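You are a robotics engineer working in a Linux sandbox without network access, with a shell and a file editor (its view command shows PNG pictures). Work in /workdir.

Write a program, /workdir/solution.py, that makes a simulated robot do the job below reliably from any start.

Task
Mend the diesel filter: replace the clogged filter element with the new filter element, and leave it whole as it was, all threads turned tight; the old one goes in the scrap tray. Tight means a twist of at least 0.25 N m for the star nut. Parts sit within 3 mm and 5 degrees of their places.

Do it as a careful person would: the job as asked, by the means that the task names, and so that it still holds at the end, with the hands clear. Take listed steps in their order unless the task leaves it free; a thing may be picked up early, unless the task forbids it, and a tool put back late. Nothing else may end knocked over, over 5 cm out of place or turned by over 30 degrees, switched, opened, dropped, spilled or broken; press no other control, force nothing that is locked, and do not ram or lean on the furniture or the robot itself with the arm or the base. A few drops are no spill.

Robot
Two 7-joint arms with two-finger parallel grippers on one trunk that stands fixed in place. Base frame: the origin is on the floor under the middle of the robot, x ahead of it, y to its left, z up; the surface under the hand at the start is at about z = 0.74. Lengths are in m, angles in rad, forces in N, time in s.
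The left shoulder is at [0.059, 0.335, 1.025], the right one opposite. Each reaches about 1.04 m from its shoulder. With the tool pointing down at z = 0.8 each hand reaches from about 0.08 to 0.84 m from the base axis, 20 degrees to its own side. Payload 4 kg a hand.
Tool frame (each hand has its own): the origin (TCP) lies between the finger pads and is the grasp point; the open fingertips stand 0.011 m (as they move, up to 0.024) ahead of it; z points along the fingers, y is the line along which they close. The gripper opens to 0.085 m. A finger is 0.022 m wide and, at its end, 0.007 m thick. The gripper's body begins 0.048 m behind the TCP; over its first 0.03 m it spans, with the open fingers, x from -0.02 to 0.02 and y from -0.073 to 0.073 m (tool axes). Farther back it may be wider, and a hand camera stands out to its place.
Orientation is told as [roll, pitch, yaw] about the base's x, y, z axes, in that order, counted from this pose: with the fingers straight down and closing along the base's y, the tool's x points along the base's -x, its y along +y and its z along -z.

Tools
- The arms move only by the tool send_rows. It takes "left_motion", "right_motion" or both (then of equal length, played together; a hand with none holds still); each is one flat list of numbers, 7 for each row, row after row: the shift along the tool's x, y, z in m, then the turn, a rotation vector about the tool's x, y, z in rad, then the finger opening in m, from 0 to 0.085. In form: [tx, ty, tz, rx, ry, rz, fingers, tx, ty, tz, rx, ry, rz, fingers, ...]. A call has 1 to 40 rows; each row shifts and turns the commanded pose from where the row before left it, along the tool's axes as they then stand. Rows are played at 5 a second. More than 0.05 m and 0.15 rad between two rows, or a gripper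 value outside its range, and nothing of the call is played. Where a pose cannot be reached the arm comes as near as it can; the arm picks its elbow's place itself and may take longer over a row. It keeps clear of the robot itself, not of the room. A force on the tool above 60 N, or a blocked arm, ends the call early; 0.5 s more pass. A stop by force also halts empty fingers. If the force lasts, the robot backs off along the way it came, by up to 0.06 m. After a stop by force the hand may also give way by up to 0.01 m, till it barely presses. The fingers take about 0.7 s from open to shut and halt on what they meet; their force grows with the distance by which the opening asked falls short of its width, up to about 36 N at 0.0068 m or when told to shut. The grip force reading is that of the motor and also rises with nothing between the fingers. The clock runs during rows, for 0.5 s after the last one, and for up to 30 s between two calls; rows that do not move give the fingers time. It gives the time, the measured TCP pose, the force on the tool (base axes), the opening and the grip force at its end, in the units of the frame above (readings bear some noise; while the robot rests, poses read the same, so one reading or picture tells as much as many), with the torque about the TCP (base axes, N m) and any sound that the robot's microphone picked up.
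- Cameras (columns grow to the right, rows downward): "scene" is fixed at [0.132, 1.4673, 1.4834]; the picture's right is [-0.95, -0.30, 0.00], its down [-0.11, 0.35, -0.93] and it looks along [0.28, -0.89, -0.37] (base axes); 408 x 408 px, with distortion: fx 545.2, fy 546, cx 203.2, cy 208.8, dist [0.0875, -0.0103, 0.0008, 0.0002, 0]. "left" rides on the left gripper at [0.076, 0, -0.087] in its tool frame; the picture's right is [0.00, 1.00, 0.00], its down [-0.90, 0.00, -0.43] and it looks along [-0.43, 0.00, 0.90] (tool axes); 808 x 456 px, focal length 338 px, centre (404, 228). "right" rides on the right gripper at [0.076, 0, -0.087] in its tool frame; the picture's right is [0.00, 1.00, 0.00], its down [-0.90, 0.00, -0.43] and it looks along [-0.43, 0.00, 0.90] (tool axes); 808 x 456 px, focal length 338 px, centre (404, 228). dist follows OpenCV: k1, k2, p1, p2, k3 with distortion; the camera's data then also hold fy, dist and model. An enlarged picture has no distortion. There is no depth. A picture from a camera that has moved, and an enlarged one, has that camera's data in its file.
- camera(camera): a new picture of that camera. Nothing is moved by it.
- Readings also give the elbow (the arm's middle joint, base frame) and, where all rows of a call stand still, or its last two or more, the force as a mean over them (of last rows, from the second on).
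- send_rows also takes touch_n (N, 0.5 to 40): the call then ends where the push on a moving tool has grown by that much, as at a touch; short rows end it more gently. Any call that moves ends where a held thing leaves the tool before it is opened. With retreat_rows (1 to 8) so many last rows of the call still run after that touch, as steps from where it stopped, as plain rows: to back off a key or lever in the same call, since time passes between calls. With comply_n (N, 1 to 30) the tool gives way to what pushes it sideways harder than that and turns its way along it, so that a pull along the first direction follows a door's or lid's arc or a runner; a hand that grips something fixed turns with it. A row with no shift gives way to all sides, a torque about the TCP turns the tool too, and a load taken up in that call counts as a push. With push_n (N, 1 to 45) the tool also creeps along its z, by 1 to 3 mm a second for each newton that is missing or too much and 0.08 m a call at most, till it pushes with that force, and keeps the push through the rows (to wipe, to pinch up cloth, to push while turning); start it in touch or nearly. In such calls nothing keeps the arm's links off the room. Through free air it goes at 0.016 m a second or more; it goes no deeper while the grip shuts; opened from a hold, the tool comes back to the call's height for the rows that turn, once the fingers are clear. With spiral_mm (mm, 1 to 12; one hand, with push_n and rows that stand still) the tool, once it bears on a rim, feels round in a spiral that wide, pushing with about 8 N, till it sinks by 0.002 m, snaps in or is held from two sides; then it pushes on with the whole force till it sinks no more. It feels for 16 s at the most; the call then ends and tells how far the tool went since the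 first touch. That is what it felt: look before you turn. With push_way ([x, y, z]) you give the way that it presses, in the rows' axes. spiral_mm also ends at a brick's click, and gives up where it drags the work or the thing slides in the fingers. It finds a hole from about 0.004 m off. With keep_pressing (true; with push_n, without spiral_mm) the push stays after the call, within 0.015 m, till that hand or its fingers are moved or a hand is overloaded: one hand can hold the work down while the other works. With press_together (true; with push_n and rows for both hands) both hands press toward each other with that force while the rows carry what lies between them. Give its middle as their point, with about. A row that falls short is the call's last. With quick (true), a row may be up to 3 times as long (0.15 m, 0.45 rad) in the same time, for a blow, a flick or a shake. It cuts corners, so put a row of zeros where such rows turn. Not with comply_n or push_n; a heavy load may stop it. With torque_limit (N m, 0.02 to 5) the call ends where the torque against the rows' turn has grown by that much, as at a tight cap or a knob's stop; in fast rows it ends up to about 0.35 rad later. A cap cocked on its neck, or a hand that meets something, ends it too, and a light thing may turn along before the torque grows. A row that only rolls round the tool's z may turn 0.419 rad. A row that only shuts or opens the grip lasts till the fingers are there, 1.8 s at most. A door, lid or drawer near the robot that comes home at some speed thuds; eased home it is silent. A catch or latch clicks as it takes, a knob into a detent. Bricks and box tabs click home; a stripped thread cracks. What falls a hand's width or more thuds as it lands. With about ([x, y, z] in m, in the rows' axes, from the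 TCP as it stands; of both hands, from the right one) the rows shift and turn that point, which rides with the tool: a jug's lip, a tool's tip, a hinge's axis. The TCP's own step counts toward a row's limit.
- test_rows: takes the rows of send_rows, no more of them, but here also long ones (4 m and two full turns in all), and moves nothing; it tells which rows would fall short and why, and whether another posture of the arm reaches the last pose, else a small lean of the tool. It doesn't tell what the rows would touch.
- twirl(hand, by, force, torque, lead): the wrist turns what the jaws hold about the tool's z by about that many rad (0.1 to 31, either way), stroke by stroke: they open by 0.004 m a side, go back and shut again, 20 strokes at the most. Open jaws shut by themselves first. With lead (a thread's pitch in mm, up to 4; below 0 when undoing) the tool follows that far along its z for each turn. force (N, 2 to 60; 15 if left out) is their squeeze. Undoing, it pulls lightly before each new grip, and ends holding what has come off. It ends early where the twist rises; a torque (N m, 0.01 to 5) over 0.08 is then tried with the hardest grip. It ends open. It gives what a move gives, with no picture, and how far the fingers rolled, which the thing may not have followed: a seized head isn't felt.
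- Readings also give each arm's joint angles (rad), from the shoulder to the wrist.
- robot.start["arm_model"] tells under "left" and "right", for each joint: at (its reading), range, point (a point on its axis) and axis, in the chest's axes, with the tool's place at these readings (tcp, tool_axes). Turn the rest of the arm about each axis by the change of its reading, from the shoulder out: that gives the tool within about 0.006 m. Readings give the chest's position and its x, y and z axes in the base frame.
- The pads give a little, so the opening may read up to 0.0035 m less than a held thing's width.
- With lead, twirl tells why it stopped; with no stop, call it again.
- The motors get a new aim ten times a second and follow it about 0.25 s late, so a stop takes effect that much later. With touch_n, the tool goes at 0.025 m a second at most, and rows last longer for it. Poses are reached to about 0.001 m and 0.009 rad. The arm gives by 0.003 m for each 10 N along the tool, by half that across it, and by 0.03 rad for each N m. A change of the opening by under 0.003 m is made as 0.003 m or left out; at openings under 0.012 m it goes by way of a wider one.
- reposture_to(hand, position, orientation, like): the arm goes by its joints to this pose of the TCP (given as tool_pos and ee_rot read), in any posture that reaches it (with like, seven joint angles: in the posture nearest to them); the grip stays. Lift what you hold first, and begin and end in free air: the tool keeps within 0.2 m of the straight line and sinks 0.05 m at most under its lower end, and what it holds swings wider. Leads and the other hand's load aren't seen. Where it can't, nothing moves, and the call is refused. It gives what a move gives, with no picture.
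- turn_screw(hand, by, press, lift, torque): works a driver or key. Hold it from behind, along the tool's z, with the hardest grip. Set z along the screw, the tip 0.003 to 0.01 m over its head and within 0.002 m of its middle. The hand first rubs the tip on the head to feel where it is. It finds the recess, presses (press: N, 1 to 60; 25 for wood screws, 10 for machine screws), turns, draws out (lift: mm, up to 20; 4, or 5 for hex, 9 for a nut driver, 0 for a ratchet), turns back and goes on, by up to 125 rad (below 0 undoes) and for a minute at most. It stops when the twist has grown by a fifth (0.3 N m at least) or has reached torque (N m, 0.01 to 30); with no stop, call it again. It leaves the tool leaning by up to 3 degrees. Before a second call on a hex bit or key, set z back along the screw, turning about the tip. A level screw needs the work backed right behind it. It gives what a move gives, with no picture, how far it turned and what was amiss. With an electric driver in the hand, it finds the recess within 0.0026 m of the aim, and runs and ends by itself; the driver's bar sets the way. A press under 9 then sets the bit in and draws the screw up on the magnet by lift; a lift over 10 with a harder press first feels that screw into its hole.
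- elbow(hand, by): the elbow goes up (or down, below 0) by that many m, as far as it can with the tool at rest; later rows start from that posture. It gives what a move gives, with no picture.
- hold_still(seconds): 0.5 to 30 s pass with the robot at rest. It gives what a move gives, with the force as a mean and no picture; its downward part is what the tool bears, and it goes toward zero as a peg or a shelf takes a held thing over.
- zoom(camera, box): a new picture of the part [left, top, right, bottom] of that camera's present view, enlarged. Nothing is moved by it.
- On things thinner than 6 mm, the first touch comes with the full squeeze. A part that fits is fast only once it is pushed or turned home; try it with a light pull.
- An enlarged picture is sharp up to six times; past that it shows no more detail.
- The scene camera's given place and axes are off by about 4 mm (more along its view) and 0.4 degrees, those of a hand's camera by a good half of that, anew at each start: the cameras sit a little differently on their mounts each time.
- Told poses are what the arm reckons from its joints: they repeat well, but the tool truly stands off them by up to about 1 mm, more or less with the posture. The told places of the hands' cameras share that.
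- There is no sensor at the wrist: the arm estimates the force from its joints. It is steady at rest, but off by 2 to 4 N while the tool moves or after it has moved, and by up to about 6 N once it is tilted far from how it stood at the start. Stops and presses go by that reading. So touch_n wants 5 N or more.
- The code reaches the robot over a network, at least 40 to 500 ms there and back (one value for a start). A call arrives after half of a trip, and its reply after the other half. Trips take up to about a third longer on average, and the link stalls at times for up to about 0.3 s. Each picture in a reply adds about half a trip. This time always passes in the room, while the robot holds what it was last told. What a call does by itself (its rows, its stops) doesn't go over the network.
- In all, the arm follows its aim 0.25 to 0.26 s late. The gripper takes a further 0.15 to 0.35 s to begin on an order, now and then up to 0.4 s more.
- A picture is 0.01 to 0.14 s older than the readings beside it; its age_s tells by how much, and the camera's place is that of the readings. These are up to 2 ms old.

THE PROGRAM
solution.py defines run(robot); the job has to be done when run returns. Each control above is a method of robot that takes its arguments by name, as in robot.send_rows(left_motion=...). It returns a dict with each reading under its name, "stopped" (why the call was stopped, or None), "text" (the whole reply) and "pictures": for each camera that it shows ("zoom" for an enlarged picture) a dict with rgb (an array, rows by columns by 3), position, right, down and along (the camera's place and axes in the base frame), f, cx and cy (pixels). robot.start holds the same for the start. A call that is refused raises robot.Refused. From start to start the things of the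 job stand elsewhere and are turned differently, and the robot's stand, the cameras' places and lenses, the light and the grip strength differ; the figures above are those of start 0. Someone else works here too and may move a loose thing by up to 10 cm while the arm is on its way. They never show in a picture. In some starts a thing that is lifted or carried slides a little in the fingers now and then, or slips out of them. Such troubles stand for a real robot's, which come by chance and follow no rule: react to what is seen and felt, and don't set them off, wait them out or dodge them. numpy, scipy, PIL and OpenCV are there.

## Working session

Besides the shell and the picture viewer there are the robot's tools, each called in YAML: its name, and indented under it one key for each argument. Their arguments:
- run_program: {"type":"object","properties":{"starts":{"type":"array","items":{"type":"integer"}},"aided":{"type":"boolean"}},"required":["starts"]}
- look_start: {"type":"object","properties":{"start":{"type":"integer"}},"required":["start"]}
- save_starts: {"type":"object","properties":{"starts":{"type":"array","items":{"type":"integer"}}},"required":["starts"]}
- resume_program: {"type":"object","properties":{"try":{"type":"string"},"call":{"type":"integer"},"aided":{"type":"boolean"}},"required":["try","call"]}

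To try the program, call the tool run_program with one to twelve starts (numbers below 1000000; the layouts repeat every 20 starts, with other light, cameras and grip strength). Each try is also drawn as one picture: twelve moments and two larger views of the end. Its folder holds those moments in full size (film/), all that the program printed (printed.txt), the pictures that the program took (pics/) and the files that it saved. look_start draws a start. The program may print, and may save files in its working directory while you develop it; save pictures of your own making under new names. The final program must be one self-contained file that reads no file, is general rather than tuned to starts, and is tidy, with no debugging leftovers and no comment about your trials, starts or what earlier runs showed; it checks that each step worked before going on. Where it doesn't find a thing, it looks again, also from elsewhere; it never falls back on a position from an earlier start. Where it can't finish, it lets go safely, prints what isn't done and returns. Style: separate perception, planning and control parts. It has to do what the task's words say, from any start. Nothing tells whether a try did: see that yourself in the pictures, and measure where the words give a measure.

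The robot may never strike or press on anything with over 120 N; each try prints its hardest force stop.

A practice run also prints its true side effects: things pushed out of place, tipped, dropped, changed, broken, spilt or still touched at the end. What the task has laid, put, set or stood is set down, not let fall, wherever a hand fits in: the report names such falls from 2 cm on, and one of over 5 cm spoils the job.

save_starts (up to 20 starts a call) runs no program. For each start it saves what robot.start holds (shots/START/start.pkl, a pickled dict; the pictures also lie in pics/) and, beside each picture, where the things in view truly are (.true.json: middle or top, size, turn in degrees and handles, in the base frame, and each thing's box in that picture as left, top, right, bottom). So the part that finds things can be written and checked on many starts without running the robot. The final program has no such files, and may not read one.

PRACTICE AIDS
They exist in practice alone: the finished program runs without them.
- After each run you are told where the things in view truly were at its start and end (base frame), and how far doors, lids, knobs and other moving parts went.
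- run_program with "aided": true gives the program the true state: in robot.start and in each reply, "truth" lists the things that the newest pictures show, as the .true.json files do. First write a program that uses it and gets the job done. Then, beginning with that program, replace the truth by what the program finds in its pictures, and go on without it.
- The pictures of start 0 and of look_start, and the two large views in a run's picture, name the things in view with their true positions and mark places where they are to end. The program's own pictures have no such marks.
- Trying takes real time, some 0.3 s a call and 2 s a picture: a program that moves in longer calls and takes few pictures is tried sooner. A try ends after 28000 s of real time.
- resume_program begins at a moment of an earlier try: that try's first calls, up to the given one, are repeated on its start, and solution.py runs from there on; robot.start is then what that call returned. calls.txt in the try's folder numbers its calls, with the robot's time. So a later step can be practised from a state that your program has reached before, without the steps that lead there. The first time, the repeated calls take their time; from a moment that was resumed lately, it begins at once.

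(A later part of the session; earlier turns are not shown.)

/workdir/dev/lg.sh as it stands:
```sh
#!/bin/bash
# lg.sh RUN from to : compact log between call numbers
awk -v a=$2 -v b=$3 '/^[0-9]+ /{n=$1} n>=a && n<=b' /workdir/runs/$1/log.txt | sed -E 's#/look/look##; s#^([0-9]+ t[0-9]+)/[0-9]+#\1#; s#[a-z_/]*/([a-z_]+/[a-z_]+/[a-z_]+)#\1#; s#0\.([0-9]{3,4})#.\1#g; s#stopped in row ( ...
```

```bash
cd /workdir; dev/lg.sh 012_start18 131 300 170 | grep -v "settle/move\|set_fingers\|locate_held\|^[0-9]* zoom" | head -230
```

```text
131 t327 scrap/travel/move 5  p .3248 -.0684 .9706 r 2.147 F -0.5 -0.5 1.4 Mz -0.1 w .0696 j7 -.564
132 t330 scrap/travel/move 11  p .5076 -.1249 1.0307 r .841 F -1.1 -1.7 -0.7 Mz 0.04 w .0696 j7 1.223
  locate scrap tray 0.2s .5872 -.1957 .7462 yaw -0.4 lean 0.0 moved 2.7 5.4 1.8 m 0.74 err 2.2 -0.7 -9.8
134 t334 hover_over/travel/move 10  p .5848 .0700 .9711 r -.005 -.552 .035 F 0.6 -2.4 3.0 Mz 0.2 w .0696 j7 1.56
135 t335 hover_over/travel/move 3  p .5849 .0699 .9160 r -.004 -.550 .036 F -0.5 -3.1 1.7 Mz 0.37 w .0696 j7 1.45
  locate clogged element 0.2s .5844 .0715 .7772 yaw -0.0 lean 0.0 moved -0.0 0.7 -0.8 m 0.64 err -0.6 1.5 -0.8
138 t339 pick/lower_round/move 2  p .5850 .0703 .9003 r -.004 -.550 .035 F 0.3 -2.0 1.3 Mz 0.16 w .0788 j7 1.421
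139 t342 lower_round/lower_to/feel 12 {'touch_n': 6.0} p .5852 .0707 .8545 r -.003 -.550 .036 F 0.3 -1.6 1.5 Mz 0.24 w .0788 j7 1.332
  locate clogged element 0.1s .5849 .0711 .7777 yaw -0.0 lean 0.0 moved 0.5 -0.4 0.5 m 0.64 err -0.1 1.1 -0.3
144 t354 pick/draw_off_stud/feel 30 {'touch_n': 12.0} p .5828 .0708 1.0019 r -.004 -.550 .037 F -0.8 -3.3 1.5 Mz 0.12 w .056 j7 1.618
145 t355 carry/travel/move 1  p .5827 .0709 1.0035 r -.004 -.550 .037 F -0.4 -3.1 1.6 Mz 0.29 w .056 j7 1.621
146 t358 carry/travel/move 11  p .5773 -.1880 1.0031 r .000 -.553 -.290 F 0.8 -3.5 0.0 Mz 0.34 w .056 j7 1.967
147 t360 carry/travel/move 4  p .5767 -.1888 .9355 r -.002 -.553 -.290 F -2.6 -2.3 -0.4 Mz 0.26 w .056 j7 1.852
  T clogged element .577 -.189 .857 -109.0 2
  locate scrap tray 0.5s .5884 -.1960 .7475 yaw -0.3 lean 0.0 moved 1.2 -0.2 1.3 m 0.59 err 3.4 -1.0 -8.5
  locate clogged element 0.1s .5772 -.1885 .8572 yaw -18.6 lean 1.2 moved 0.5 0.4 0.0 m 0.82 err 0.2 0.5 0.2
150 t363 carry/travel/move 2  p .5789 -.1894 .9360 r -.002 -.534 -.290 F -1.2 -3.3 1.9 Mz 0.22 w .056 j7 1.887
151 t370 set_down/lower_to/feel 30 {'touch_n': 6.0} p .5785 -.1899 .8339 r -.002 -.534 -.290 F -2.0 -4.2 0.9 Mz 0.49 w .056 j7 1.737 STOP30 touch
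153 t373 scrap/set_down/move 5  p .5482 -.1806 .8856 r -.002 -.534 -.290 F -2.4 -0.7 -0.1 Mz 0.23 w .078 j7 1.707
  T clogged element .576 -.189 .756 -109.0 0
  locate clogged element 0.2s .5758 -.1885 .7553 yaw -18.6 lean 0.0 moved -1.7 0.7 -0.3 m 0.95 err -0.2 0.5 -0.7
155 t375 hover_over/travel/move 3  p .5485 -.1798 .9699 r -.003 -.532 -.290 F -0.1 -2.1 1.9 Mz 0.21 w .078 j7 1.843
156 t381 hover_over/travel/move 25  p .5866 .2307 .9688 r 2.545 F -1.7 -2.9 1.2 Mz -0.02 w .078 j7 -.147
157 t382 hover_over/travel/move 4  p .5871 .2302 .8953 r 2.545 F 1.4 -2.3 1.5 Mz 0.04 w .078 j7 -.209
  locate new element 0.2s .5883 .2311 .7511 yaw -0.0 lean 0.0 moved 1.1 1.5 -0.9 m 0.95 err -0.7 1.1 -0.9
159 t384 pick/lower_round/move 2  p .5874 .2314 .8791 r 2.545 F 0.9 -1.9 -0.3 Mz 0.17 w .078 j7 -.218
160 t388 lower_round/lower_to/feel 12 {'touch_n': 6.0} p .5879 .2312 .8348 r 2.545 F -0.8 -0.8 -1.5 Mz -0.04 w .078 j7 -.248
  locate new element 0.1s .5880 .2311 .7516 yaw -0.0 lean 0.0 moved -0.3 0.1 0.5 m 0.91 err -1.0 1.1 -0.4
164 t394 put_on/pick/move 6  p .5884 .2315 .9258 r 2.545 F 0.9 -1.6 1.1 Mz 0.0 w .0556 j7 -.178
165 t395 bring_over_stud/travel/move 4  p .5879 .2322 1.0066 r 2.545 F -0.4 0.1 0.2 Mz -0.12 w .0556 j7 -.105
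166 t398 bring_over_stud/travel/move 7  p .5442 .0920 1.0072 r 2.673 F -1.7 -0.3 1.9 Mz 0.06 w .0556 j7 -.476
  T new element .545 .091 .923 160.0 0
  locate filter bowl 0.4s .5842 .0709 .7523 yaw -0.3 lean 0.0 moved -0.2 0.0 0.4 m 0.94 err -0.8 0.9 0.3
  locate new element 0.1s .5448 .0921 .9235 yaw 7.3 lean 0.2 moved 0.5 0.7 -0.1 m 0.83 err -0.2 1.1 0.5
  locate new element 0.0s .5447 .0918 .9235 yaw 7.3 lean 0.4 moved -0.1 -0.2 0.0 m 0.81 err -0.3 0.8 0.5
169 t401 carry/travel/move 3  p .5834 .0712 1.0075 r 2.681 F -0.1 -0.8 1.0 Mz 0.08 w .0556 j7 -.412
174 t408 put_on/start_on_stud/feel 8 {'touch_n': 5.0} p .5838 .0707 .9902 r 2.681 F 0.8 -0.4 -1.4 Mz 0.11 w .0556 j7 -.424
175 t415 put_on/lower_to/feel 30 {'touch_n': 6.0} p .5838 .0704 .8709 r 2.679 F 1.1 -1.6 -0.3 Mz -0.19 w .0556 j7 -.524
177 t418 put_on/move 6  p .5830 .0707 .9632 r 2.677 F 0.3 -2.0 1.8 Mz -0.12 w .0788 j7 -0.45
  T new element .585 0.07 .778 161.0 0
  locate new element 0.1s .5845 .0706 .7778 yaw -0.0 lean 0.0 moved 0.3 -0.3 -0.6 m 0.62 err -0.5 0.6 -0.2
179 t420 hover_over/travel/move 1  p .5832 .0708 .9684 r 2.677 F -0.2 -1.4 1.1 Mz -0.09 w .0788 j7 -.445
180 t423 hover_over/travel/move 9  p .3244 -.0686 .9681 r 2.152 F 0.4 -1.5 1.6 Mz -0.07 w .0788 j7 -.616
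181 t425 hover_over/travel/move 6  p .3251 -.0690 .8208 r 2.154 F -0.3 -1.7 -0.5 Mz 0.11 w .0788 j7 -.766
  locate pressure plate 0.1s .3250 -.0697 .7399 yaw -30.1 lean 0.0 moved -0.2 -0.3 0.2 m 0.90 err -1.0 0.3 -0.1
184 t428 pick/lower_round/move 1  p .3247 -.0695 .8059 r 2.154 F 1.3 -2.5 1.5 Mz 0.11 w .0688 j7 -.782
185 t431 lower_round/lower_to/feel 12 {'touch_n': 6.0} p .3248 -.0704 .7623 r 2.152 F 0.9 -0.4 1.2 Mz 0.07 w .0688 j7 -.831
  locate pressure plate 0.1s .3248 -.0695 .7397 yaw -30.1 lean 0.0 moved -0.2 0.2 -0.3 m 0.92 err -1.2 0.5 -0.3
189 t437 put_on/pick/move 6  p .3245 -.0692 .8524 r 2.153 F 0.2 -1.1 -0.2 Mz -0.2 w .048 j7 -.737
190 t439 bring_over_stud/travel/move 5  p .3248 -.0682 .9597 r 2.153 F 0.6 -1.6 -1.4 Mz -0.03 w .048 j7 -.625
191 t442 bring_over_stud/travel/move 11  p .5435 .0927 .9578 r 2.677 F 0.2 -1.9 -1.0 Mz -0.05 w .048 j7 -.515
192 t444 bring_over_stud/travel/move 2  p .5441 .0915 .9446 r 2.676 F 1.4 -0.1 -0.8 Mz -0.08 w .048 j7 -.536
  T pressure plate .545 .091 .923 -90.0 0
  locate filter bowl 0.5s .5840 .0709 .7520 yaw -0.4 lean 0.0 moved -0.1 -0.0 -0.3 m 0.82 err -1.0 0.9 0.0
  T filter spring .545 .091 .927 -90.0 0
  locate pressure plate 0.1s .5440 .0915 .9227 yaw -0.1 lean 0.4 moved -0.0 0.1 -0.2 m 0.82 err -1.0 0.5 -0.3
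  locate pressure plate 0.0s .5444 .0913 .9231 yaw -0.1 lean 0.4 moved 0.4 -0.2 0.4 m 0.78 err -0.6 0.3 0.1
195 t446 carry/travel/move 1  p .5436 .0916 .9586 r 2.676 F 0.4 0.6 -0.6 Mz 0.0 w .048 j7 -0.52
196 t448 carry/travel/move 2  p .5839 .0717 .9583 r 2.676 F -1.0 -1.0 0.4 Mz -0.1 w .048 j7 -.449
197 t449 carry/travel/move 2  p .5835 .0712 .9442 r 2.676 F -1.3 -1.5 -0.2 Mz -0.07 w .048 j7 -.459
202 t456 put_on/start_on_stud/feel 8 {'touch_n': 5.0} p .5837 .0713 .9279 r 2.676 F -0.5 -0.6 0.1 Mz -0.08 w .048 j7 -.478
203 t460 put_on/lower_to/feel 14 {'touch_n': 6.0} p .5837 .0709 .8797 r 2.676 F 1.4 -1.6 0.6 Mz -0.07 w .048 j7 -.517 STOP14 touch
205 t464 put_on/move 6  p .5837 .0707 .9652 r 2.676 F -0.7 -1.0 0.1 Mz 0.0 w .0688 j7 -.449
  T pressure plate .585 0.07 .858 -90.0 0
  T filter spring .585 0.07 .862 -90.0 0
  T scrap tray .593 -.195 .756 -91.0 0
  locate pressure plate 0.1s .5844 .0707 .8575 yaw -0.0 lean 0.0 moved 0.4 -0.1 -0.5 m 0.72 err -0.6 0.7 -0.5
208 t466 hover_over/travel/move 1  p .5839 .0712 .9700 r 2.676 F -0.4 0.0 1.9 Mz -0.07 w .0688 j7 -.443
209 t468 hover_over/travel/move 7  p .4251 .2306 .9694 r 2.864 F 1.0 -2.3 2.3 Mz 0.04 w .0688 j7 -.604
210 t470 hover_over/travel/move 4  p .4254 .2307 .8973 r 2.864 F 0.5 -2.8 -0.1 Mz 0.13 w .0688 j7 -.705
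  locate dome 0.1s .4258 .2301 .7401 yaw 10.9 lean 0.0 moved -0.2 -0.2 -0.0 m 0.85 err -1.2 1.1 0.1
213 t474 pick/lower_round/move 2  p .4258 .2306 .8827 r 2.864 F -0.1 -0.1 1.1 Mz -0.01 w .054 j7 -.728
214 t477 lower_round/lower_to/feel 12 {'touch_n': 6.0} p .4253 .2304 .8380 r 2.863 F 1.4 -2.3 1.9 Mz 0.21 w .054 j7 -.812
  locate dome 0.1s .4257 .2302 .7394 yaw 10.9 lean 0.0 moved -0.1 0.1 -0.7 m 0.83 err -1.3 1.2 -0.6
218 t482 put_on/pick/move 6  p .4257 .2314 .9281 r 2.863 F -0.2 0.2 -0.4 Mz -0.09 w .032 j7 -.649
219 t484 bring_over_stud/travel/move 4  p .4257 .2316 1.0217 r 2.864 F 1.9 -2.7 -0.4 Mz 0.03 w .032 j7 -.536
220 t487 bring_over_stud/travel/move 9  p .5438 .0922 1.0216 r 2.679 F -0.3 -1.6 1.0 Mz -0.17 w .032 j7 -.463
  T dome .544 .092 .924 -90.0 0
  locate filter bowl 0.4s .5841 .0706 .7520 yaw -0.4 lean 0.0 moved 0.0 -0.2 -0.1 m 0.75 err -0.9 0.6 -0.0
  locate dome 0.1s .5436 .0923 .9241 yaw 0.3 lean 0.1 moved -0.0 0.4 0.4 m 0.70 err -0.4 0.3 0.1
  locate dome 0.0s .5436 .0922 .9243 yaw 0.3 lean 0.2 moved -0.0 -0.2 0.2 m 0.69 err -0.4 0.2 0.3
223 t490 carry/travel/move 3  p .5839 .0719 1.0215 r 2.679 F -0.5 -2.1 -1.6 Mz -0.01 w .032 j7 -.396
224 t494 start_on_stud/lower_to/feel 19 {'touch_n': 6.0} p .5842 .0714 .9468 r 2.679 F -0.1 -1.9 1.0 Mz 0.12 w .032 j7 -.463
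229 t502 put_on/start_on_stud/feel 8 {'touch_n': 5.0} p .5843 .0703 .9340 r 2.679 F -0.7 -1.3 0.3 Mz 0.07 w .032 j7 -.473
230 t504 put_on/lower_to/feel 5 {'touch_n': 6.0} p .5840 .0703 .9275 r 2.679 F -0.7 -2.5 0.8 Mz 0.09 w .032 j7 -.475 STOP4 touch
231 t506 put_on/lower_to/feel 4 {'touch_n': 6.0} p .5840 .0704 .9181 r 2.679 F -0.9 -1.8 2.6 Mz -0.15 w .032 j7 -.482 STOP4 touch
233 t509 put_on/move 4  p .5836 .0700 .9647 r 2.679 F -0.8 -0.6 0.0 Mz -0.1 w .0532 j7 -0.44
  T dome .585 0.07 .821 -90.0 0
  locate dome 0.2s .5843 .0709 .8209 yaw -0.0 lean 0.0 moved 0.2 0.2 -0.1 m 0.67 err -0.7 0.9 -0.1
235 t511 hover_over/travel/move 1  p .5836 .0702 .9697 r 2.677 F 0.1 -0.2 0.2 Mz -0.06 w .0532 j7 -.435
236 t513 hover_over/travel/move 7  p .3651 .0718 .9700 r 2.438 F -0.5 -2.0 1.2 Mz 0.03 w .0532 j7 -.635
237 t515 hover_over/travel/move 5  p .3653 .0713 .8304 r 2.438 F -1.2 -0.3 1.6 Mz 0.04 w .0532 j7 -.834
  locate star nut 0.3s .3654 .0704 .7405 yaw -22.1 lean 0.0 moved 0.3 0.2 -0.2 m 0.61 err -0.6 1.4 0.5
240 t518 pick/lower_round/move 2  p .3664 .0713 .8154 r 2.438 F 1.0 -0.6 0.6 Mz 0.15 w .0624 j7 -.855
241 t522 lower_round/lower_to/feel 12 {'touch_n': 6.0} p .3659 .0710 .7693 r 2.438 F -0.3 -0.3 1.7 Mz 0.19 w .0624 j7 -.942
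  locate star nut 0.3s .3655 .0704 .7404 yaw -22.2 lean 0.0 moved 0.1 -0.1 -0.1 m 0.65 err -0.5 1.4 0.4
245 t527 fasten/pick/move 6  p .3665 .0716 .8598 r 2.438 F 0.0 -2.4 0.0 Mz 0.01 w .0396 j7 -.777
246 t529 bring_over_stud/travel/move 4  p .3660 .0725 .9599 r 2.438 F 0.0 -2.4 0.6 Mz 0.0 w .0396 j7 -.635
247 t532 bring_over_stud/travel/move 8  p .5450 .0928 .9593 r 2.674 F -0.8 -2.5 2.5 Mz -0.16 w .0396 j7 -.497
248 t533 bring_over_stud/travel/move 2  p .5446 .0928 .9525 r 2.674 F 0.2 -3.0 1.0 Mz 0.09 w .0396 j7 -.504
  T star nut .545 .091 .923 -81.0 0
  locate filter bowl 0.4s .5843 .0706 .7520 yaw -0.3 lean 0.0 moved 0.2 -0.0 0.0 m 0.70 err -0.7 0.6 -0.0
  locate star nut 0.2s .5448 .0922 .9235 yaw -9.2 lean 0.4 moved 0.8 0.6 0.3 m 0.59 err -0.2 1.2 0.5
  locate star nut 0.0s .5447 .0924 .9234 yaw -9.2 lean 0.2 moved -0.1 0.1 -0.1 m 0.58 err -0.3 1.4 0.4
251 t536 carry/travel/move 1  p .5447 .0931 .9599 r 2.674 F 0.5 -2.3 -1.1 Mz -0.1 w .0396 j7 -.497
252 t540 carry/travel/move 18  p .5842 .0707 .9594 r -1.115 F -0.9 0.2 1.0 Mz 0.14 w .0396 j7 -2.697
253 t541 carry/travel/move 2  p .5842 .0708 .9528 r -1.117 F -0.8 -1.9 2.1 Mz 0.27 w .0396 j7 -2.697
255 t544 fasten/start_on_stud/feel 8 {'touch_n': 5.0} p .5841 .0698 .9433 r -1.117 F 0.6 -1.4 0.5 Mz -0.01 w .0396 j7 -2.7 STOP6 touch
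256 t546 screw_stroke/turn_nut/move 1  p .5841 .0699 .9433 r -1.119 F 0.8 -2.7 3.3 Mz 0.0 w .0396 j7 -2.7
257 t558 screw_stroke/turn_nut/roll 39 {'torque_limit': 0.3} p .5852 .0700 .9419 r .143 F 3.3 -5.7 5.5 Mz 0.13 w .0396 j7 1.944
259 t565 fasten/grip_nut/roll 13  p .5842 .0703 .9415 r -1.110 F 1.7 -1.2 1.5 Mz 0.02 w .062 j7 -2.004
  T dome .584 0.07 .821 -90.0 0
  T star nut .584 .071 .912 134.0 0
  T clogged element .567 -.189 .756 -103.0 0
  locate star nut 0.4s .5841 .0711 .9122 yaw -154.3 lean 0.0 moved -1.1 0.8 -0.6 m 0.69 err 0.1 0.1 0.2
263 t570 screw_stroke/turn_nut/move 1  p .5835 .0710 .9440 r -1.122 F 2.9 -1.5 6.3 Mz 0.13 w .0396 j7 -1.995
264 t579 screw_stroke/turn_nut/roll 39 {'torque_limit': 0.3} p .5843 .0698 .9430 r .142 F -0.2 -0.9 5.4 Mz 0.03 w .0396 j7 2.524
266 t586 fasten/grip_nut/roll 13  p .5829 .0706 .9412 r -1.115 F -0.2 -2.6 0.3 Mz 0.06 w .0624 j7 -1.948
  T star nut .584 0.07 .911 -154.0 0
  locate star nut 0.3s .5840 .0710 .9112 yaw -82.3 lean 0.0 moved -0.1 -0.1 0.0 m 0.73 err -0.0 1.0 0.2
270 t595 screw_stroke/turn_nut/roll 39 {'torque_limit': 0.3} p .5848 .0715 .9431 r -2.696 F 1.6 -2.2 1.3 Mz -0.05 w .0396 j7 -.499 STOP13 the torque grew by the amount as
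271 t596 tighten/turn_nut/move 1  p .5848 .0715 .9431 r -2.696 F 0.6 -2.0 4.5 Mz -0.05 w .0396 j7 -.499
272 t598 tighten/turn_nut/roll 1  p .5849 .0715 .9431 r -2.745 F 0.3 -1.0 3.0 Mz -0.02 w .0396 j7 -.457
273 t599 tighten/twist/wait hold_still {'seconds': 0.5} p .5849 .0715 .9431 r -2.745 F 0.4 -1.2 3.1 Mz -0.02 w .0396 j7 -.457
274 t600 tighten/twist/wait hold_still {'seconds': 0.5} p .5849 .0715 .9431 r -2.745 F 0.4 -1.2 3.1 Mz -0.02 w .0396 j7 -.457
275 t602 tighten/twist/wait hold_still {'seconds': 0.5} p .5849 .0715 .9431 r -2.745 F 0.4 -1.2 3.2 Mz -0.02 w .0396 j7 -.456
276 t603 tighten/twist/wait hold_still {'seconds': 0.5} p .5849 .0715 .9431 r -2.745 F 0.4 -1.2 3.1 Mz -0.02 w .0396 j7 -.456
277 t604 tighten/twist/wait hold_still {'seconds': 0.5} p .5849 .0715 .9431 r -2.745 F 0.4 -1.2 3.1 Mz -0.03 w .0396 j7 -.456
278 t605 tighten/turn_nut/roll 1  p .5849 .0714 .9431 r -2.794 F -1.6 -0.2 3.5 Mz 0.04 w .0396 j7 -.412
279 t607 tighten/twist/wait hold_still {'seconds': 0.5} p .5849 .0714 .9431 r -2.794 F -1.4 -0.3 3.4 Mz 0.03 w .0396 j7 -.412
280 t608 tighten/twist/wait hold_still {'seconds': 0.5} p .5849 .0714 .9431 r -2.794 F -1.6 -0.3 3.3 Mz 0.03 w .0396 j7 -.412
281 t609 tighten/twist/wait hold_still {'seconds': 0.5} p .5849 .0714 .9431 r -2.794 F -1.6 -0.5 3.4 Mz 0.02 w .0396 j7 -.412
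282 t611 tighten/twist/wait hold_still {'seconds': 0.5} p .5849 .0714 .9431 r -2.794 F -1.6 -0.3 3.4 Mz 0.02 w .0396 j7 -.412
283 t612 tighten/twist/wait hold_still {'seconds': 0.5} p .5849 .0714 .9431 r -2.794 F -1.7 -0.4 3.5 Mz 0.03 w .0396 j7 -.412
284 t613 tighten/turn_nut/roll 1  p .5850 .0714 .9431 r -2.841 F -2.4 -1.1 2.8 Mz -0.08 w .0396 j7 -0.37
285 t614 tighten/twist/wait hold_still {'seconds': 0.5} p .5850 .0714 .9431 r -2.841 F -2.3 -1.1 2.8 Mz -0.08 w .0396 j7 -0.37
286 t616 tighten/twist/wait hold_still {'seconds': 0.5} p .5850 .0714 .9431 r -2.841 F -2.3 -1.3 2.6 Mz -0.09 w .0396 j7 -0.37
287 t617 tighten/twist/wait hold_still {'seconds': 0.5} p .5850 .0714 .9431 r -2.841 F -2.3 -1.0 2.7 Mz -0.08 w .0396 j7 -0.37
288 t618 tighten/twist/wait hold_still {'seconds': 0.5} p .5850 .0714 .9431 r -2.841 F -2.4 -1.2 2.7 Mz -0.08 w .0396 j7 -0.37
289 t620 tighten/twist/wait hold_still {'seconds': 0.5} p .5850 .0714 .9431 r -2.841 F -2.3 -1.2 2.7 Mz -0.08 w .0396 j7 -0.37
290 t621 tighten/turn_nut/roll 1  p .5850 .0714 .9431 r -2.892 F -2.0 -1.9 3.1 Mz 0.06 w .0396 j7 -.326
291 t622 tighten/twist/wait hold_still {'seconds': 0.5} p .5850 .0714 .9431 r -2.892 F -2.1 -1.9 3.1 Mz 0.06 w .0396 j7 -.326
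292 t624 tighten/twist/wait hold_still {'seconds': 0.5} p .5850 .0714 .9431 r -2.892 F -2.1 -1.8 3.1 Mz 0.06 w .0396 j7 -.326
293 t625 tighten/twist/wait hold_still {'seconds': 0.5} p .5850 .0714 .9431 r -2.892 F -2.1 -1.9 3.1 Mz 0.07 w .0396 j7 -.326
294 t626 tighten/twist/wait hold_still {'seconds': 0.5} p .5850 .0714 .9431 r -2.892 F -2.0 -1.8 2.9 Mz 0.06 w .0396 j7 -.326
295 t628 tighten/twist/wait hold_still {'seconds': 0.5} p .5850 .0714 .9431 r -2.892 F -2.1 -1.8 3.1 Mz 0.05 w .0396 j7 -.326
296 t629 tighten/turn_nut/roll 1  p .5851 .0714 .9431 r -2.944 F -1.2 -1.2 3.8 Mz 0.09 w .0396 j7 -.279
297 t630 tighten/twist/wait hold_still {'seconds': 0.5} p .5851 .0714 .9431 r -2.944 F -1.1 -1.2 3.7 Mz 0.09 w .0396 j7 -.279
298 t632 tighten/twist/wait hold_still {'seconds': 0.5} p .5851 .0714 .9431 r -2.944 F -1.0 -1.1 3.8 Mz 0.08 w .0396 j7 -.279
299 t633 tighten/twist/wait hold_still {'seconds': 0.5} p .5851 .0714 .9431 r -2.944 F -1.0 -1.3 3.7 Mz 0.09 w .0396 j7 -.279
300 t634 tighten/twist/wait hold_still {'seconds': 0.5} p .5851 .0714 .9431 r -2.944 F -1.0 -1.2 3.7 Mz 0.08 w .0396 j7 -.279
```

```bash
cd /workdir; f(){ dev/lg.sh $1 $2 $3 150 | grep -v "settle/move\|set_fingers\|locate_held\|^[0-9]* zoom\|hold_still\|T clogged\|T dome\|T new" | sed 's/ w .039[0-9]//; s/tighten\/turn_nut\///; s/screw_stroke\/turn_nut\///;s/{.torque_limit.: 0.3}//'; }; f 012_start18 301 420; echo; f 012_start0 250 400
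```

```text
302 t637 screw_stroke/tighten/move 1  p .5851 .0713 .9431 r -2.946 F -0.6 -1.4 1.1 Mz 0.09 j7 -.279
303 t643 roll 27  p .5838 .0701 .9425 r -.119 F -4.1 -2.7 0.8 Mz 0.0 j7 2.831
305 t650 fasten/grip_nut/roll 13  p .5843 .0697 .9426 r -1.372 F -0.6 -2.5 0.3 Mz 0.08 w .0624 j7 -1.665
  T star nut .584 0.07 0.91 -97.0 0
  T filter bowl .585 .071 .752 -90.0 0
  locate star nut 0.3s .5840 .0712 .9101 yaw -25.3 lean 0.0 moved 0.2 -0.3 -0.2 m 0.68 err -0.0 1.2 0.1
309 t663 roll 39  p .5837 .0700 .9406 r -.119 F 0.5 0.9 0.6 Mz 0.08 j7 2.923
311 t670 fasten/grip_nut/roll 13  p .5823 .0703 .9411 r -1.380 F -1.2 -1.7 0.9 Mz -0.07 w .0624 j7 -1.637
  T star nut .585 0.07 .909 -24.0 0
  T filter bowl .584 .071 .752 -90.0 0
  locate star nut 0.3s .5838 .0711 .9091 yaw 47.3 lean 0.0 moved -0.4 -0.1 -0.1 m 0.66 err -1.2 1.1 0.1
315 t689 roll 39  p .5838 .0701 .9403 r -.120 F 1.9 -2.4 1.7 Mz -0.01 j7 2.936
317 t697 fasten/grip_nut/roll 13  p .5820 .0715 .9409 r -1.373 F -0.8 -1.6 3.2 Mz -0.05 w .0612 j7 -1.635
  T star nut .585 .071 .908 48.0 0
  locate star nut 0.3s .5835 .0712 .9080 yaw 119.1 lean 0.0 moved -0.4 -0.3 -0.0 m 0.66 err -1.5 0.2 0.0
321 t710 roll 39  p .5815 .0700 .9401 r -.119 F 3.8 -2.6 0.0 Mz 0.01 j7 2.96
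323 t717 fasten/grip_nut/roll 13  p .5817 .0716 .9405 r -1.373 F 0.0 -1.2 -0.2 Mz 0.12 w .0616 j7 -1.625
  T star nut .582 .071 .907 120.0 0
  T scrap tray .592 -.195 .756 -91.0 0
  T filter bowl .583 .071 .752 -90.0 0
  locate star nut 0.3s .5822 .0711 .9070 yaw -168.9 lean 0.0 moved 0.4 2.2 0.2 m 0.70 err 0.2 0.1 -0.0
329 t734 roll 39  p .5823 .0698 .9395 r .011 .000 -.119 F 0.8 -2.6 0.9 Mz -0.03 j7 2.969
331 t741 fasten/grip_nut/roll 13  p .5809 .0705 .9405 r -1.375 F -0.5 -0.8 3.5 Mz -0.1 w .0616 j7 -1.623
  T star nut .582 0.07 .906 -168.0 0
  locate star nut 0.3s .5820 .0712 .9062 yaw -96.6 lean 0.0 moved -0.0 -0.3 0.5 m 0.67 err -0.0 1.2 0.2
337 t752 roll 39  p .5830 .0712 .9411 r 2.442 F -0.9 -2.9 3.8 Mz -0.12 j7 .667 STOP21 the torque gr
338 t754 move 1  p .5830 .0712 .9411 r 2.447 F -0.7 -1.9 6.7 Mz -0.18 j7 .663
339 t755 roll 1  p .5830 .0712 .9410 r 2.419 F -0.6 -3.4 6.8 Mz 0.7 j7 .689
345 t762 roll 1  p .5830 .0712 .9408 r 2.372 F 1.2 -2.8 4.9 Mz 0.62 j7 .731
351 t770 roll 1  p .5833 .0712 .9405 r 2.323 F -1.3 -2.9 6.8 Mz 0.82 w 0.04 j7 .775
357 t778 roll 1  p .5832 .0712 .9403 r 2.273 F 0.6 -2.4 6.3 Mz 0.28 w 0.04 j7 .819
363 t786 roll 1  p .5829 .0711 .9401 r 2.225 F -1.1 -1.8 4.0 Mz 0.65 w 0.04 j7 .874
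369 t794 roll 1  p .5831 .0713 .9397 r 2.176 F -2.6 -1.2 4.5 Mz 0.68 w 0.04 j7 .916
375 t802 roll 1  p .5837 .0715 .9395 r 2.126 F -0.5 1.2 4.6 Mz 0.63 w 0.04 j7 0.96
381 t810 screw_stroke/tighten/move 1  p .5833 .0711 .9395 r 2.107 F 4.1 -3.0 1.5 Mz 0.24 w 0.04 j7 .974
382 t811 roll 17  p .5836 .0719 .9395 r 2.047 F 1.4 0.1 2.0 Mz -0.51 j7 1.025 STOP2 the torque grew
383 t812 move 1  p .5836 .0720 .9395 r 2.054 F -2.4 -0.4 6.4 Mz -0.35 j7 1.019
384 t813 roll 1  p .5837 .0718 .9395 r 2.040 F -0.7 -1.7 5.4 Mz 0.76 j7 1.031
390 t821 roll 1  p .5835 .0719 .9390 r 1.992 F 0.2 -2.4 4.0 Mz 0.74 w 0.04 j7 1.075
396 t828 roll 1  p .5836 .0717 .9386 r 1.941 F -2.0 -0.1 6.3 Mz 0.83 w 0.04 j7 1.121
403 t838 fasten/move 5  p .5831 .0718 .9830 r 1.913 F 0.4 -1.1 2.2 Mz -0.17 w .0616 j7 1.119
  T star nut .583 .072 .906 22.0 0
  T filter bowl .583 .072 .752 -102.0 0
  locate star nut 0.3s .5823 .0722 .9059 yaw 93.7 lean 0.0 moved -0.0 1.4 2.5 m 0.98 err -0.7 0.2 -0.1
405 t842 scrap/travel/move 9  p .5146 -.1213 1.0291 r .869 F 0.2 -1.6 0.6 Mz 0.06 w .0616 j7 1.634
  locate scrap tray 0.2s .5915 -.1956 .7470 yaw -1.0 lean 0.0 moved 3.1 0.4 -0.6 m 0.93 err -0.5 -0.6 -9.0
  locate clogged element 0.1s .5660 -.1879 .7552 yaw -18.6 lean 0.0 moved -9.9 0.7 -0.1 m 0.82 err -1.0 0.1 -0.8
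>>> The filter is mended.
409 t847 withdraw/move 3  p .4868 -.0936 1.0991 r .873 F 1.2 -1.9 1.3 Mz 0.11 w .0852 j7 1.646
mount 3.7 0.4 -3.7 2.0 -3.3 9.2

250 t492 roll 39  p .5890 .0601 .9426 r .129 F -5.3 3.5 -2.5 Mz 0.12 j7 2.016
252 t498 fasten/grip_nut/roll 13  p .5864 .0577 .9433 r -1.126 F -1.1 -1.6 -0.8 Mz 0.16 w .0625 j7 -1.995
  T star nut .587 .061 .912 133.0 0
  locate star nut 0.3s .5878 .0593 .9123 yaw -154.8 lean 0.0 moved 0.1 -2.5 -0.4 m 0.74 err 0.8 -1.7 0.3
258 t515 roll 39  p .5882 .0591 .9446 r .127 F 5.8 -1.5 0.1 Mz 0.09 j7 2.585
260 t522 fasten/grip_nut/roll 13  p .5864 .0583 .9458 r -1.126 F -0.9 -0.3 -0.2 Mz 0.11 w .0614 j7 -1.993
  T star nut .586 .059 .911 -155.0 0
  T filter bowl .587 .059 .752 -90.0 0
  locate star nut 0.3s .5864 .0581 .9114 yaw -83.1 lean 0.0 moved -1.8 0.4 -0.2 m 0.72 err 0.4 -0.9 0.4
266 t537 roll 39  p .5870 .0584 .9450 r .122 F 5.5 0.4 -0.2 Mz 0.1 j7 2.594
268 t544 fasten/grip_nut/roll 13  p .5847 .0574 .9458 r -1.131 F -2.2 1.3 -1.3 Mz 0.11 w .0614 j7 -1.983
  T star nut .587 .058 0.91 -83.0 0
  T filter bowl .586 .059 .752 -90.0 0
  locate star nut 0.3s .5861 .0576 .9102 yaw -11.4 lean 0.0 moved -1.7 0.3 -0.3 m 0.67 err -0.9 -0.4 0.2
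275 t562 roll 39  p .5868 .0578 .9439 r .122 F 5.8 0.8 0.2 Mz 0.0 j7 2.601
277 t569 fasten/grip_nut/roll 13  p .5852 .0571 .9452 r -1.131 F 0.3 -0.8 -0.6 Mz 0.0 w .0614 j7 -1.977
  T star nut .587 .058 .909 -11.0 0
  T scrap tray .584 -.196 .756 -90.0 0
  T filter bowl .586 .058 .752 -90.0 0
  locate star nut 0.2s .5859 .0568 .9093 yaw 60.9 lean 0.0 moved -1.5 0.2 0.2 m 0.68 err -1.1 -1.2 0.3
283 t585 roll 39  p .5868 .0578 .9451 r .131 F 6.3 0.0 -1.2 Mz 0.05 j7 2.611
285 t593 fasten/grip_nut/roll 13  p .5846 .0563 .9455 r -1.124 F -0.2 0.7 -0.9 Mz 0.12 w .0614 j7 -1.974
  T star nut .586 .059 .908 61.0 0
  locate star nut 0.3s .5858 .0567 .9083 yaw 132.9 lean 0.0 moved -1.5 0.2 -0.0 m 0.67 err -0.2 -2.3 0.3
291 t607 roll 39  p .5868 .0575 .9447 r .132 F 1.0 2.3 -0.8 Mz 0.21 j7 2.616
293 t613 fasten/grip_nut/roll 13  p .5840 .0564 .9451 r -1.124 F 0.0 -1.0 -0.5 Mz 0.12 w .0614 j7 -1.969
  T star nut .585 .059 .907 134.0 0
  locate star nut 0.3s .5856 .0566 .9072 yaw -154.7 lean 0.0 moved -2.0 -2.3 -0.4 m 0.71 err 0.6 -2.4 0.2
299 t628 roll 39  p .5862 .0575 .9448 r .142 F 6.3 0.7 -0.8 Mz 0.11 j7 2.627
301 t635 fasten/grip_nut/roll 13  p .5843 .0568 .9445 r -1.110 F -1.1 -0.8 -0.3 Mz 0.09 w .0614 j7 -1.969
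  T star nut .585 .058 .906 -154.0 0
  locate star nut 0.3s .5854 .0567 .9061 yaw -82.3 lean 0.0 moved -1.8 0.5 -0.3 m 0.73 err 0.4 -1.3 0.1
308 t647 roll 39  p .5819 .0535 .9453 r 2.369 F 1.1 -1.5 -0.8 Mz -0.31 j7 .616 STOP23 the torque gr
309 t648 move 1  p .5819 .0536 .9453 r 2.374 F 0.7 -2.4 1.6 Mz 0.04 j7 .611
310 t649 roll 1  p .5819 .0537 .9452 r 2.342 F 0.7 -2.8 2.3 Mz 0.43 j7 .642
316 t656 roll 1  p .5819 .0537 .9450 r 2.294 F -0.2 -3.6 2.9 Mz 0.26 j7 .684
322 t662 roll 1  p .5819 .0538 .9448 r 2.246 F 1.4 -2.6 3.6 Mz 0.43 j7 .726
328 t669 roll 1  p .5818 .0542 .9444 r 2.198 F -0.3 -2.5 1.8 Mz 0.75 w 0.04 j7 0.77
334 t676 roll 1  p .5817 .0542 .9442 r 2.154 F -0.9 -0.8 5.2 Mz 0.71 w 0.04 j7 .808
340 t682 roll 1  p .5817 .0542 .9440 r 2.107 F -0.2 0.0 2.5 Mz 0.86 w 0.04 j7 0.85
346 t689 roll 1  p .5812 .0544 .9438 r 2.051 F -1.0 -3.0 5.1 Mz 0.71 w 0.04 j7 .899
352 t696 roll 1  p .5811 .0550 .9436 r 1.999 F 0.2 -1.7 1.4 Mz 0.88 w .0403 j7 .946
358 t702 roll 1  p .5810 .0546 .9432 r 1.949 F -1.3 0.0 1.0 Mz 0.77 w .0403 j7 .998
365 t711 fasten/move 5  p .5814 .0544 .9880 r 1.927 F -0.2 -0.6 -1.0 Mz 0.04 w .0622 j7 .988
  T star nut .582 .053 .906 24.0 0
  T filter bowl .581 .053 .752 -102.0 0
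  locate star nut 0.3s .5810 .0525 .9058 yaw 95.9 lean 0.0 moved -1.3 -2.7 2.2 m 0.96 err -1.0 -0.5 -0.2
>>> Stopped: the star nut is tight before it is down on the dome. Not done: screw the star nut tight; check that the clogged element is still in the t
368 t715 withdraw/move 4  p .5818 .0557 1.0997 r 1.927 F -1.2 -0.5 -0.7 Mz 0.09 w .0847 j7 .915
mount -3.4 2.0 0.9 -5.2 -1.4 3.5
```

```bash
cd /workdir; dev/lg.sh 012_start18 339 357 120 | grep hold_still | awk '{print $1,$2,$(NF-4)}' | tr '\n' ';'; echo; grep -n "T filter bowl" runs/012_start0/log.txt | head -5; dev/lg.sh 012_start0 205 250 170 | grep -v "set_fingers\|locate_held\|^[0-9]* zoom"
```

```text
340 t756 0.16;341 t757 0.56;342 t759 0.11;343 t760 0.07;344 t761 0.07;346 t764 0.62;347 t765 7.3;348 t766 -3.4;349 t768 5.8;350 t769 8.7;352 t772 0.73;353 t773 3.6;354 t774 3.7;355 t776 6.1;356 t777 5.8;
5:      T filter bowl 0.585 0.07 0.752 -90.0 0
43:      T filter bowl 0.585 0.069 0.752 -90.0 0
56:      T filter bowl 0.586 0.068 0.752 -90.0 0
66:      T filter bowl 0.586 0.067 0.752 -89.0 0
76:      T filter bowl 0.586 0.066 0.752 -89.0 0
205 t419 close_on/settle/move 2  p .3854 .1504 .8363 r 2.625 F 0.8 -0.2 -0.6 Mz 0.21 w .0536 j7 -.635
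207 t422 put_on/pick/move 6  p .3856 .1499 .9268 r 2.625 F 0.5 -1.4 -2.7 Mz 0.08 w .0318 j7 -.468
208 t424 bring_over_stud/travel/move 4  p .3851 .1494 1.0202 r 2.625 F -1.5 -1.7 -2.4 Mz 0.04 w .0318 j7 -.339
209 t426 bring_over_stud/travel/move 8  p .5468 .0824 1.0197 r 2.662 F -0.2 -0.1 -2.6 Mz 0.09 w .0318 j7 -.354
  T dome .546 .083 .923 -90.0 0
  locate filter bowl 0.4s .5880 .0596 .7521 yaw 0.5 lean 0.0 moved 0.2 -0.2 0.2 m 0.68 err 0.0 -1.4 0.1
  locate dome 0.1s .5453 .0820 .9224 yaw -0.7 lean 0.2 moved -1.6 -0.7 -0.3 m 0.74 err -0.7 -1.0 -0.6
  locate dome 0.0s .5454 .0820 .9223 yaw -0.7 lean 0.3 moved 0.1 0.0 -0.0 m 0.75 err -0.6 -1.0 -0.7
212 t429 carry/travel/move 3  p .5885 .0612 1.0208 r 2.662 F -0.9 0.3 -3.0 Mz 0.06 w .0318 j7 -.291
213 t433 start_on_stud/lower_to/feel 19 {'touch_n': 6.0} p .5881 .0614 .9457 r 2.662 F -0.4 -0.8 -2.4 Mz 0.19 w .0318 j7 -.353
214 t434 start_on_stud/settle/move 2  p .5881 .0613 .9462 r 2.662 F -0.5 -0.9 -2.3 Mz 0.18 w .0318 j7 -.353
215 t435 start_on_stud/settle/move 2  p .5894 .0607 .9463 r 2.660 F 1.1 -0.1 -2.6 Mz 0.14 w .0318 j7 -.349
216 t436 start_on_stud/settle/move 2  p .5895 .0608 .9466 r 2.662 F 0.7 -0.3 -2.5 Mz 0.14 w .0318 j7 -.349
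217 t437 start_on_stud/settle/move 2  p .5895 .0608 .9465 r 2.662 F 1.0 -0.3 -2.6 Mz 0.16 w .0318 j7 -.349
218 t440 put_on/start_on_stud/feel 8 {'touch_n': 5.0} p .5897 .0600 .9317 r 2.662 F 0.6 -1.6 -2.7 Mz 0.18 w .0318 j7 -.358
219 t441 put_on/lower_to/feel 5 {'touch_n': 6.0} p .5894 .0602 .9267 r 2.662 F -0.1 0.1 -1.7 Mz 0.21 w .0318 j7 -.361 STOP4 touch
220 t443 put_on/lower_to/feel 4 {'touch_n': 6.0} p .5894 .0601 .9209 r 2.662 F -1.3 -1.0 -1.3 Mz 0.18 w .0318 j7 -.363 STOP4 touch
222 t446 put_on/move 4  p .5898 .0600 .9649 r 2.662 F -1.5 -0.5 -0.5 Mz 0.11 w .0533 j7 -.328
  T dome .588 .061 .821 -90.0 0
  locate dome 0.2s .5876 .0601 .8207 yaw -0.0 lean 0.0 moved -0.4 0.5 -0.4 m 0.72 err -0.4 -0.9 -0.3
224 t447 hover_over/travel/move 1  p .5898 .0605 .9696 r 2.662 F -1.2 0.3 -0.9 Mz -0.03 w .0533 j7 -.325
225 t449 hover_over/travel/move 7  p .6458 .2919 .9712 r 3.058 F -0.9 -1.7 0.3 Mz 0.03 w .0533 j7 -.302
226 t451 hover_over/travel/move 5  p .6461 .2923 .8432 r 3.057 F -0.5 -0.1 -0.6 Mz -0.03 w .0533 j7 -.382
  locate star nut 0.3s .6466 .2891 .7522 yaw 13.3 lean 0.0 moved -0.2 0.2 0.2 m 0.96 err -0.4 0.1 0.2
229 t454 pick/lower_round/move 1  p .6459 .2920 .8276 r 3.058 F -0.8 -0.8 0.0 Mz 0.22 w .0611 j7 -.389
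230 t457 lower_round/lower_to/feel 12 {'touch_n': 6.0} p .6460 .2918 .7820 r 3.058 F -0.5 -1.2 -0.8 Mz 0.17 w .0611 j7 -0.41
  locate star nut 0.3s .6469 .2889 .7519 yaw 13.4 lean 0.0 moved 0.2 -0.2 -0.3 m 0.97 err -0.1 -0.1 -0.1
232 t458 close_on/settle/move 2  p .6461 .2919 .7821 r 3.058 F -0.5 -1.3 -0.6 Mz 0.18 w .0611 j7 -0.41
233 t459 close_on/settle/move 2  p .6465 .2911 .7823 r 3.058 F 0.5 0.1 -0.2 Mz 0.14 w .0611 j7 -.412
235 t463 fasten/pick/move 6  p .6466 .2907 .8722 r 3.058 F -0.4 -0.1 -0.7 Mz 0.09 w .0396 j7 -0.36
236 t465 bring_over_stud/travel/move 4  p .6464 .2899 .9599 r 3.058 F -1.3 -2.3 -0.7 Mz 0.12 w .0396 j7 -.307
237 t467 bring_over_stud/travel/move 10  p .5469 .0835 .9589 r 2.662 F 0.0 -0.6 -1.0 Mz 0.03 w .0396 j7 -.391
238 t468 bring_over_stud/travel/move 2  p .5470 .0833 .9529 r 2.662 F -0.1 -0.1 -0.2 Mz 0.22 w .0396 j7 -.394
  T star nut .547 .082 .923 -81.0 0
  locate filter bowl 0.5s .5877 .0596 .7526 yaw 0.5 lean 0.0 moved -0.4 0.0 0.6 m 0.56 err -0.3 -1.4 0.6
  locate star nut 0.2s .5473 .0811 .9233 yaw -9.6 lean 0.1 moved 0.3 -0.9 0.7 m 0.67 err 0.3 -0.9 0.3
  locate star nut 0.0s .5471 .0814 .9230 yaw -9.7 lean 0.3 moved -0.2 0.3 -0.3 m 0.67 err 0.1 -0.6 -0.0
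241 t471 carry/travel/move 1  p .5471 .0833 .9596 r 2.664 F -0.5 -0.4 -0.2 Mz -0.01 w .0396 j7 -.389
242 t475 carry/travel/move 18  p .5847 .0586 .9590 r -1.132 F -0.7 -0.8 -0.3 Mz 0.1 w .0396 j7 -2.599
243 t476 carry/travel/move 2  p .5853 .0587 .9536 r -1.132 F 0.8 -1.1 -1.0 Mz 0.14 w .0396 j7 -2.599
244 t477 start_on_stud/settle/move 2  p .5851 .0586 .9506 r -1.132 F -1.3 -1.1 -1.5 Mz 0.05 w .0396 j7 -2.601
245 t478 start_on_stud/settle/move 2  p .5859 .0588 .9504 r -1.132 F -1.3 -0.6 -1.2 Mz 0.02 w .0396 j7 -2.599
246 t479 start_on_stud/settle/move 2  p .5860 .0575 .9505 r -1.132 F 0.2 -0.3 -1.7 Mz 0.0 w .0396 j7 -2.601
247 t480 start_on_stud/settle/move 2  p .5870 .0578 .9502 r -1.132 F -0.1 -0.3 -1.9 Mz 0.02 w .0396 j7 -2.599
248 t482 fasten/start_on_stud/feel 8 {'touch_n': 5.0} p .5878 .0596 .9435 r -1.131 F 2.1 0.1 -4.0 Mz 0.14 w .0396 j7 -2.599 STOP6 touch
249 t483 screw_stroke/turn_nut/move 1  p .5878 .0596 .9435 r -1.129 F 2.9 0.6 -1.3 Mz 0.14 w .0396 j7 -2.599
250 t492 screw_stroke/turn_nut/roll 39 {'torque_limit': 0.3} p .5890 .0601 .9426 r .129 F -5.3 3.5 -2.5 Mz 0.12 w .0396 j7 2.016
```

```bash
cd /workdir; grep -n ">>>" runs/012_start4/log.txt | cut -c1-120; awk '/^[0-9]+ /{n=$1} />>>/{print n}' runs/012_start4/log.txt | tr '\n' ' '
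```

```text
116:>>> Trying again: the part slipped out of the fingers.
230:>>> Trying again: the fingers met something on the way to the new element.
351:>>> Trying again: the dome stuck on the stud.
376:>>> Trying again: stopped in row 5 (left hand): the force on the tool passed its limit at 74 N (the readings are fro
381:>>> Trying again: stopped in row 5 (left hand): the force on the tool passed its limit at 92 N (the readings are fro
385:>>> Trying again: stopped in row 5 (left hand): the force on the tool passed its limit at 82 N (the readings are fro
389:>>> Trying again: stopped in row 5 (left hand): the force on the tool passed its limit at 85 N (the readings are fro
393:>>> Trying again: stopped in row 5 (left hand): the force on the tool passed its limit at 79 N (the readings are fro
397:>>> Trying again: stopped in row 5 (left hand): the force on the tool passed its limit at 85 N (the readings are fro
400:>>> Stopped: stopped in row 5 (left hand): the force on the tool passed its limit at 85 N (the readings are from aft
80 159 247 264 268 271 274 277 280 282 
```

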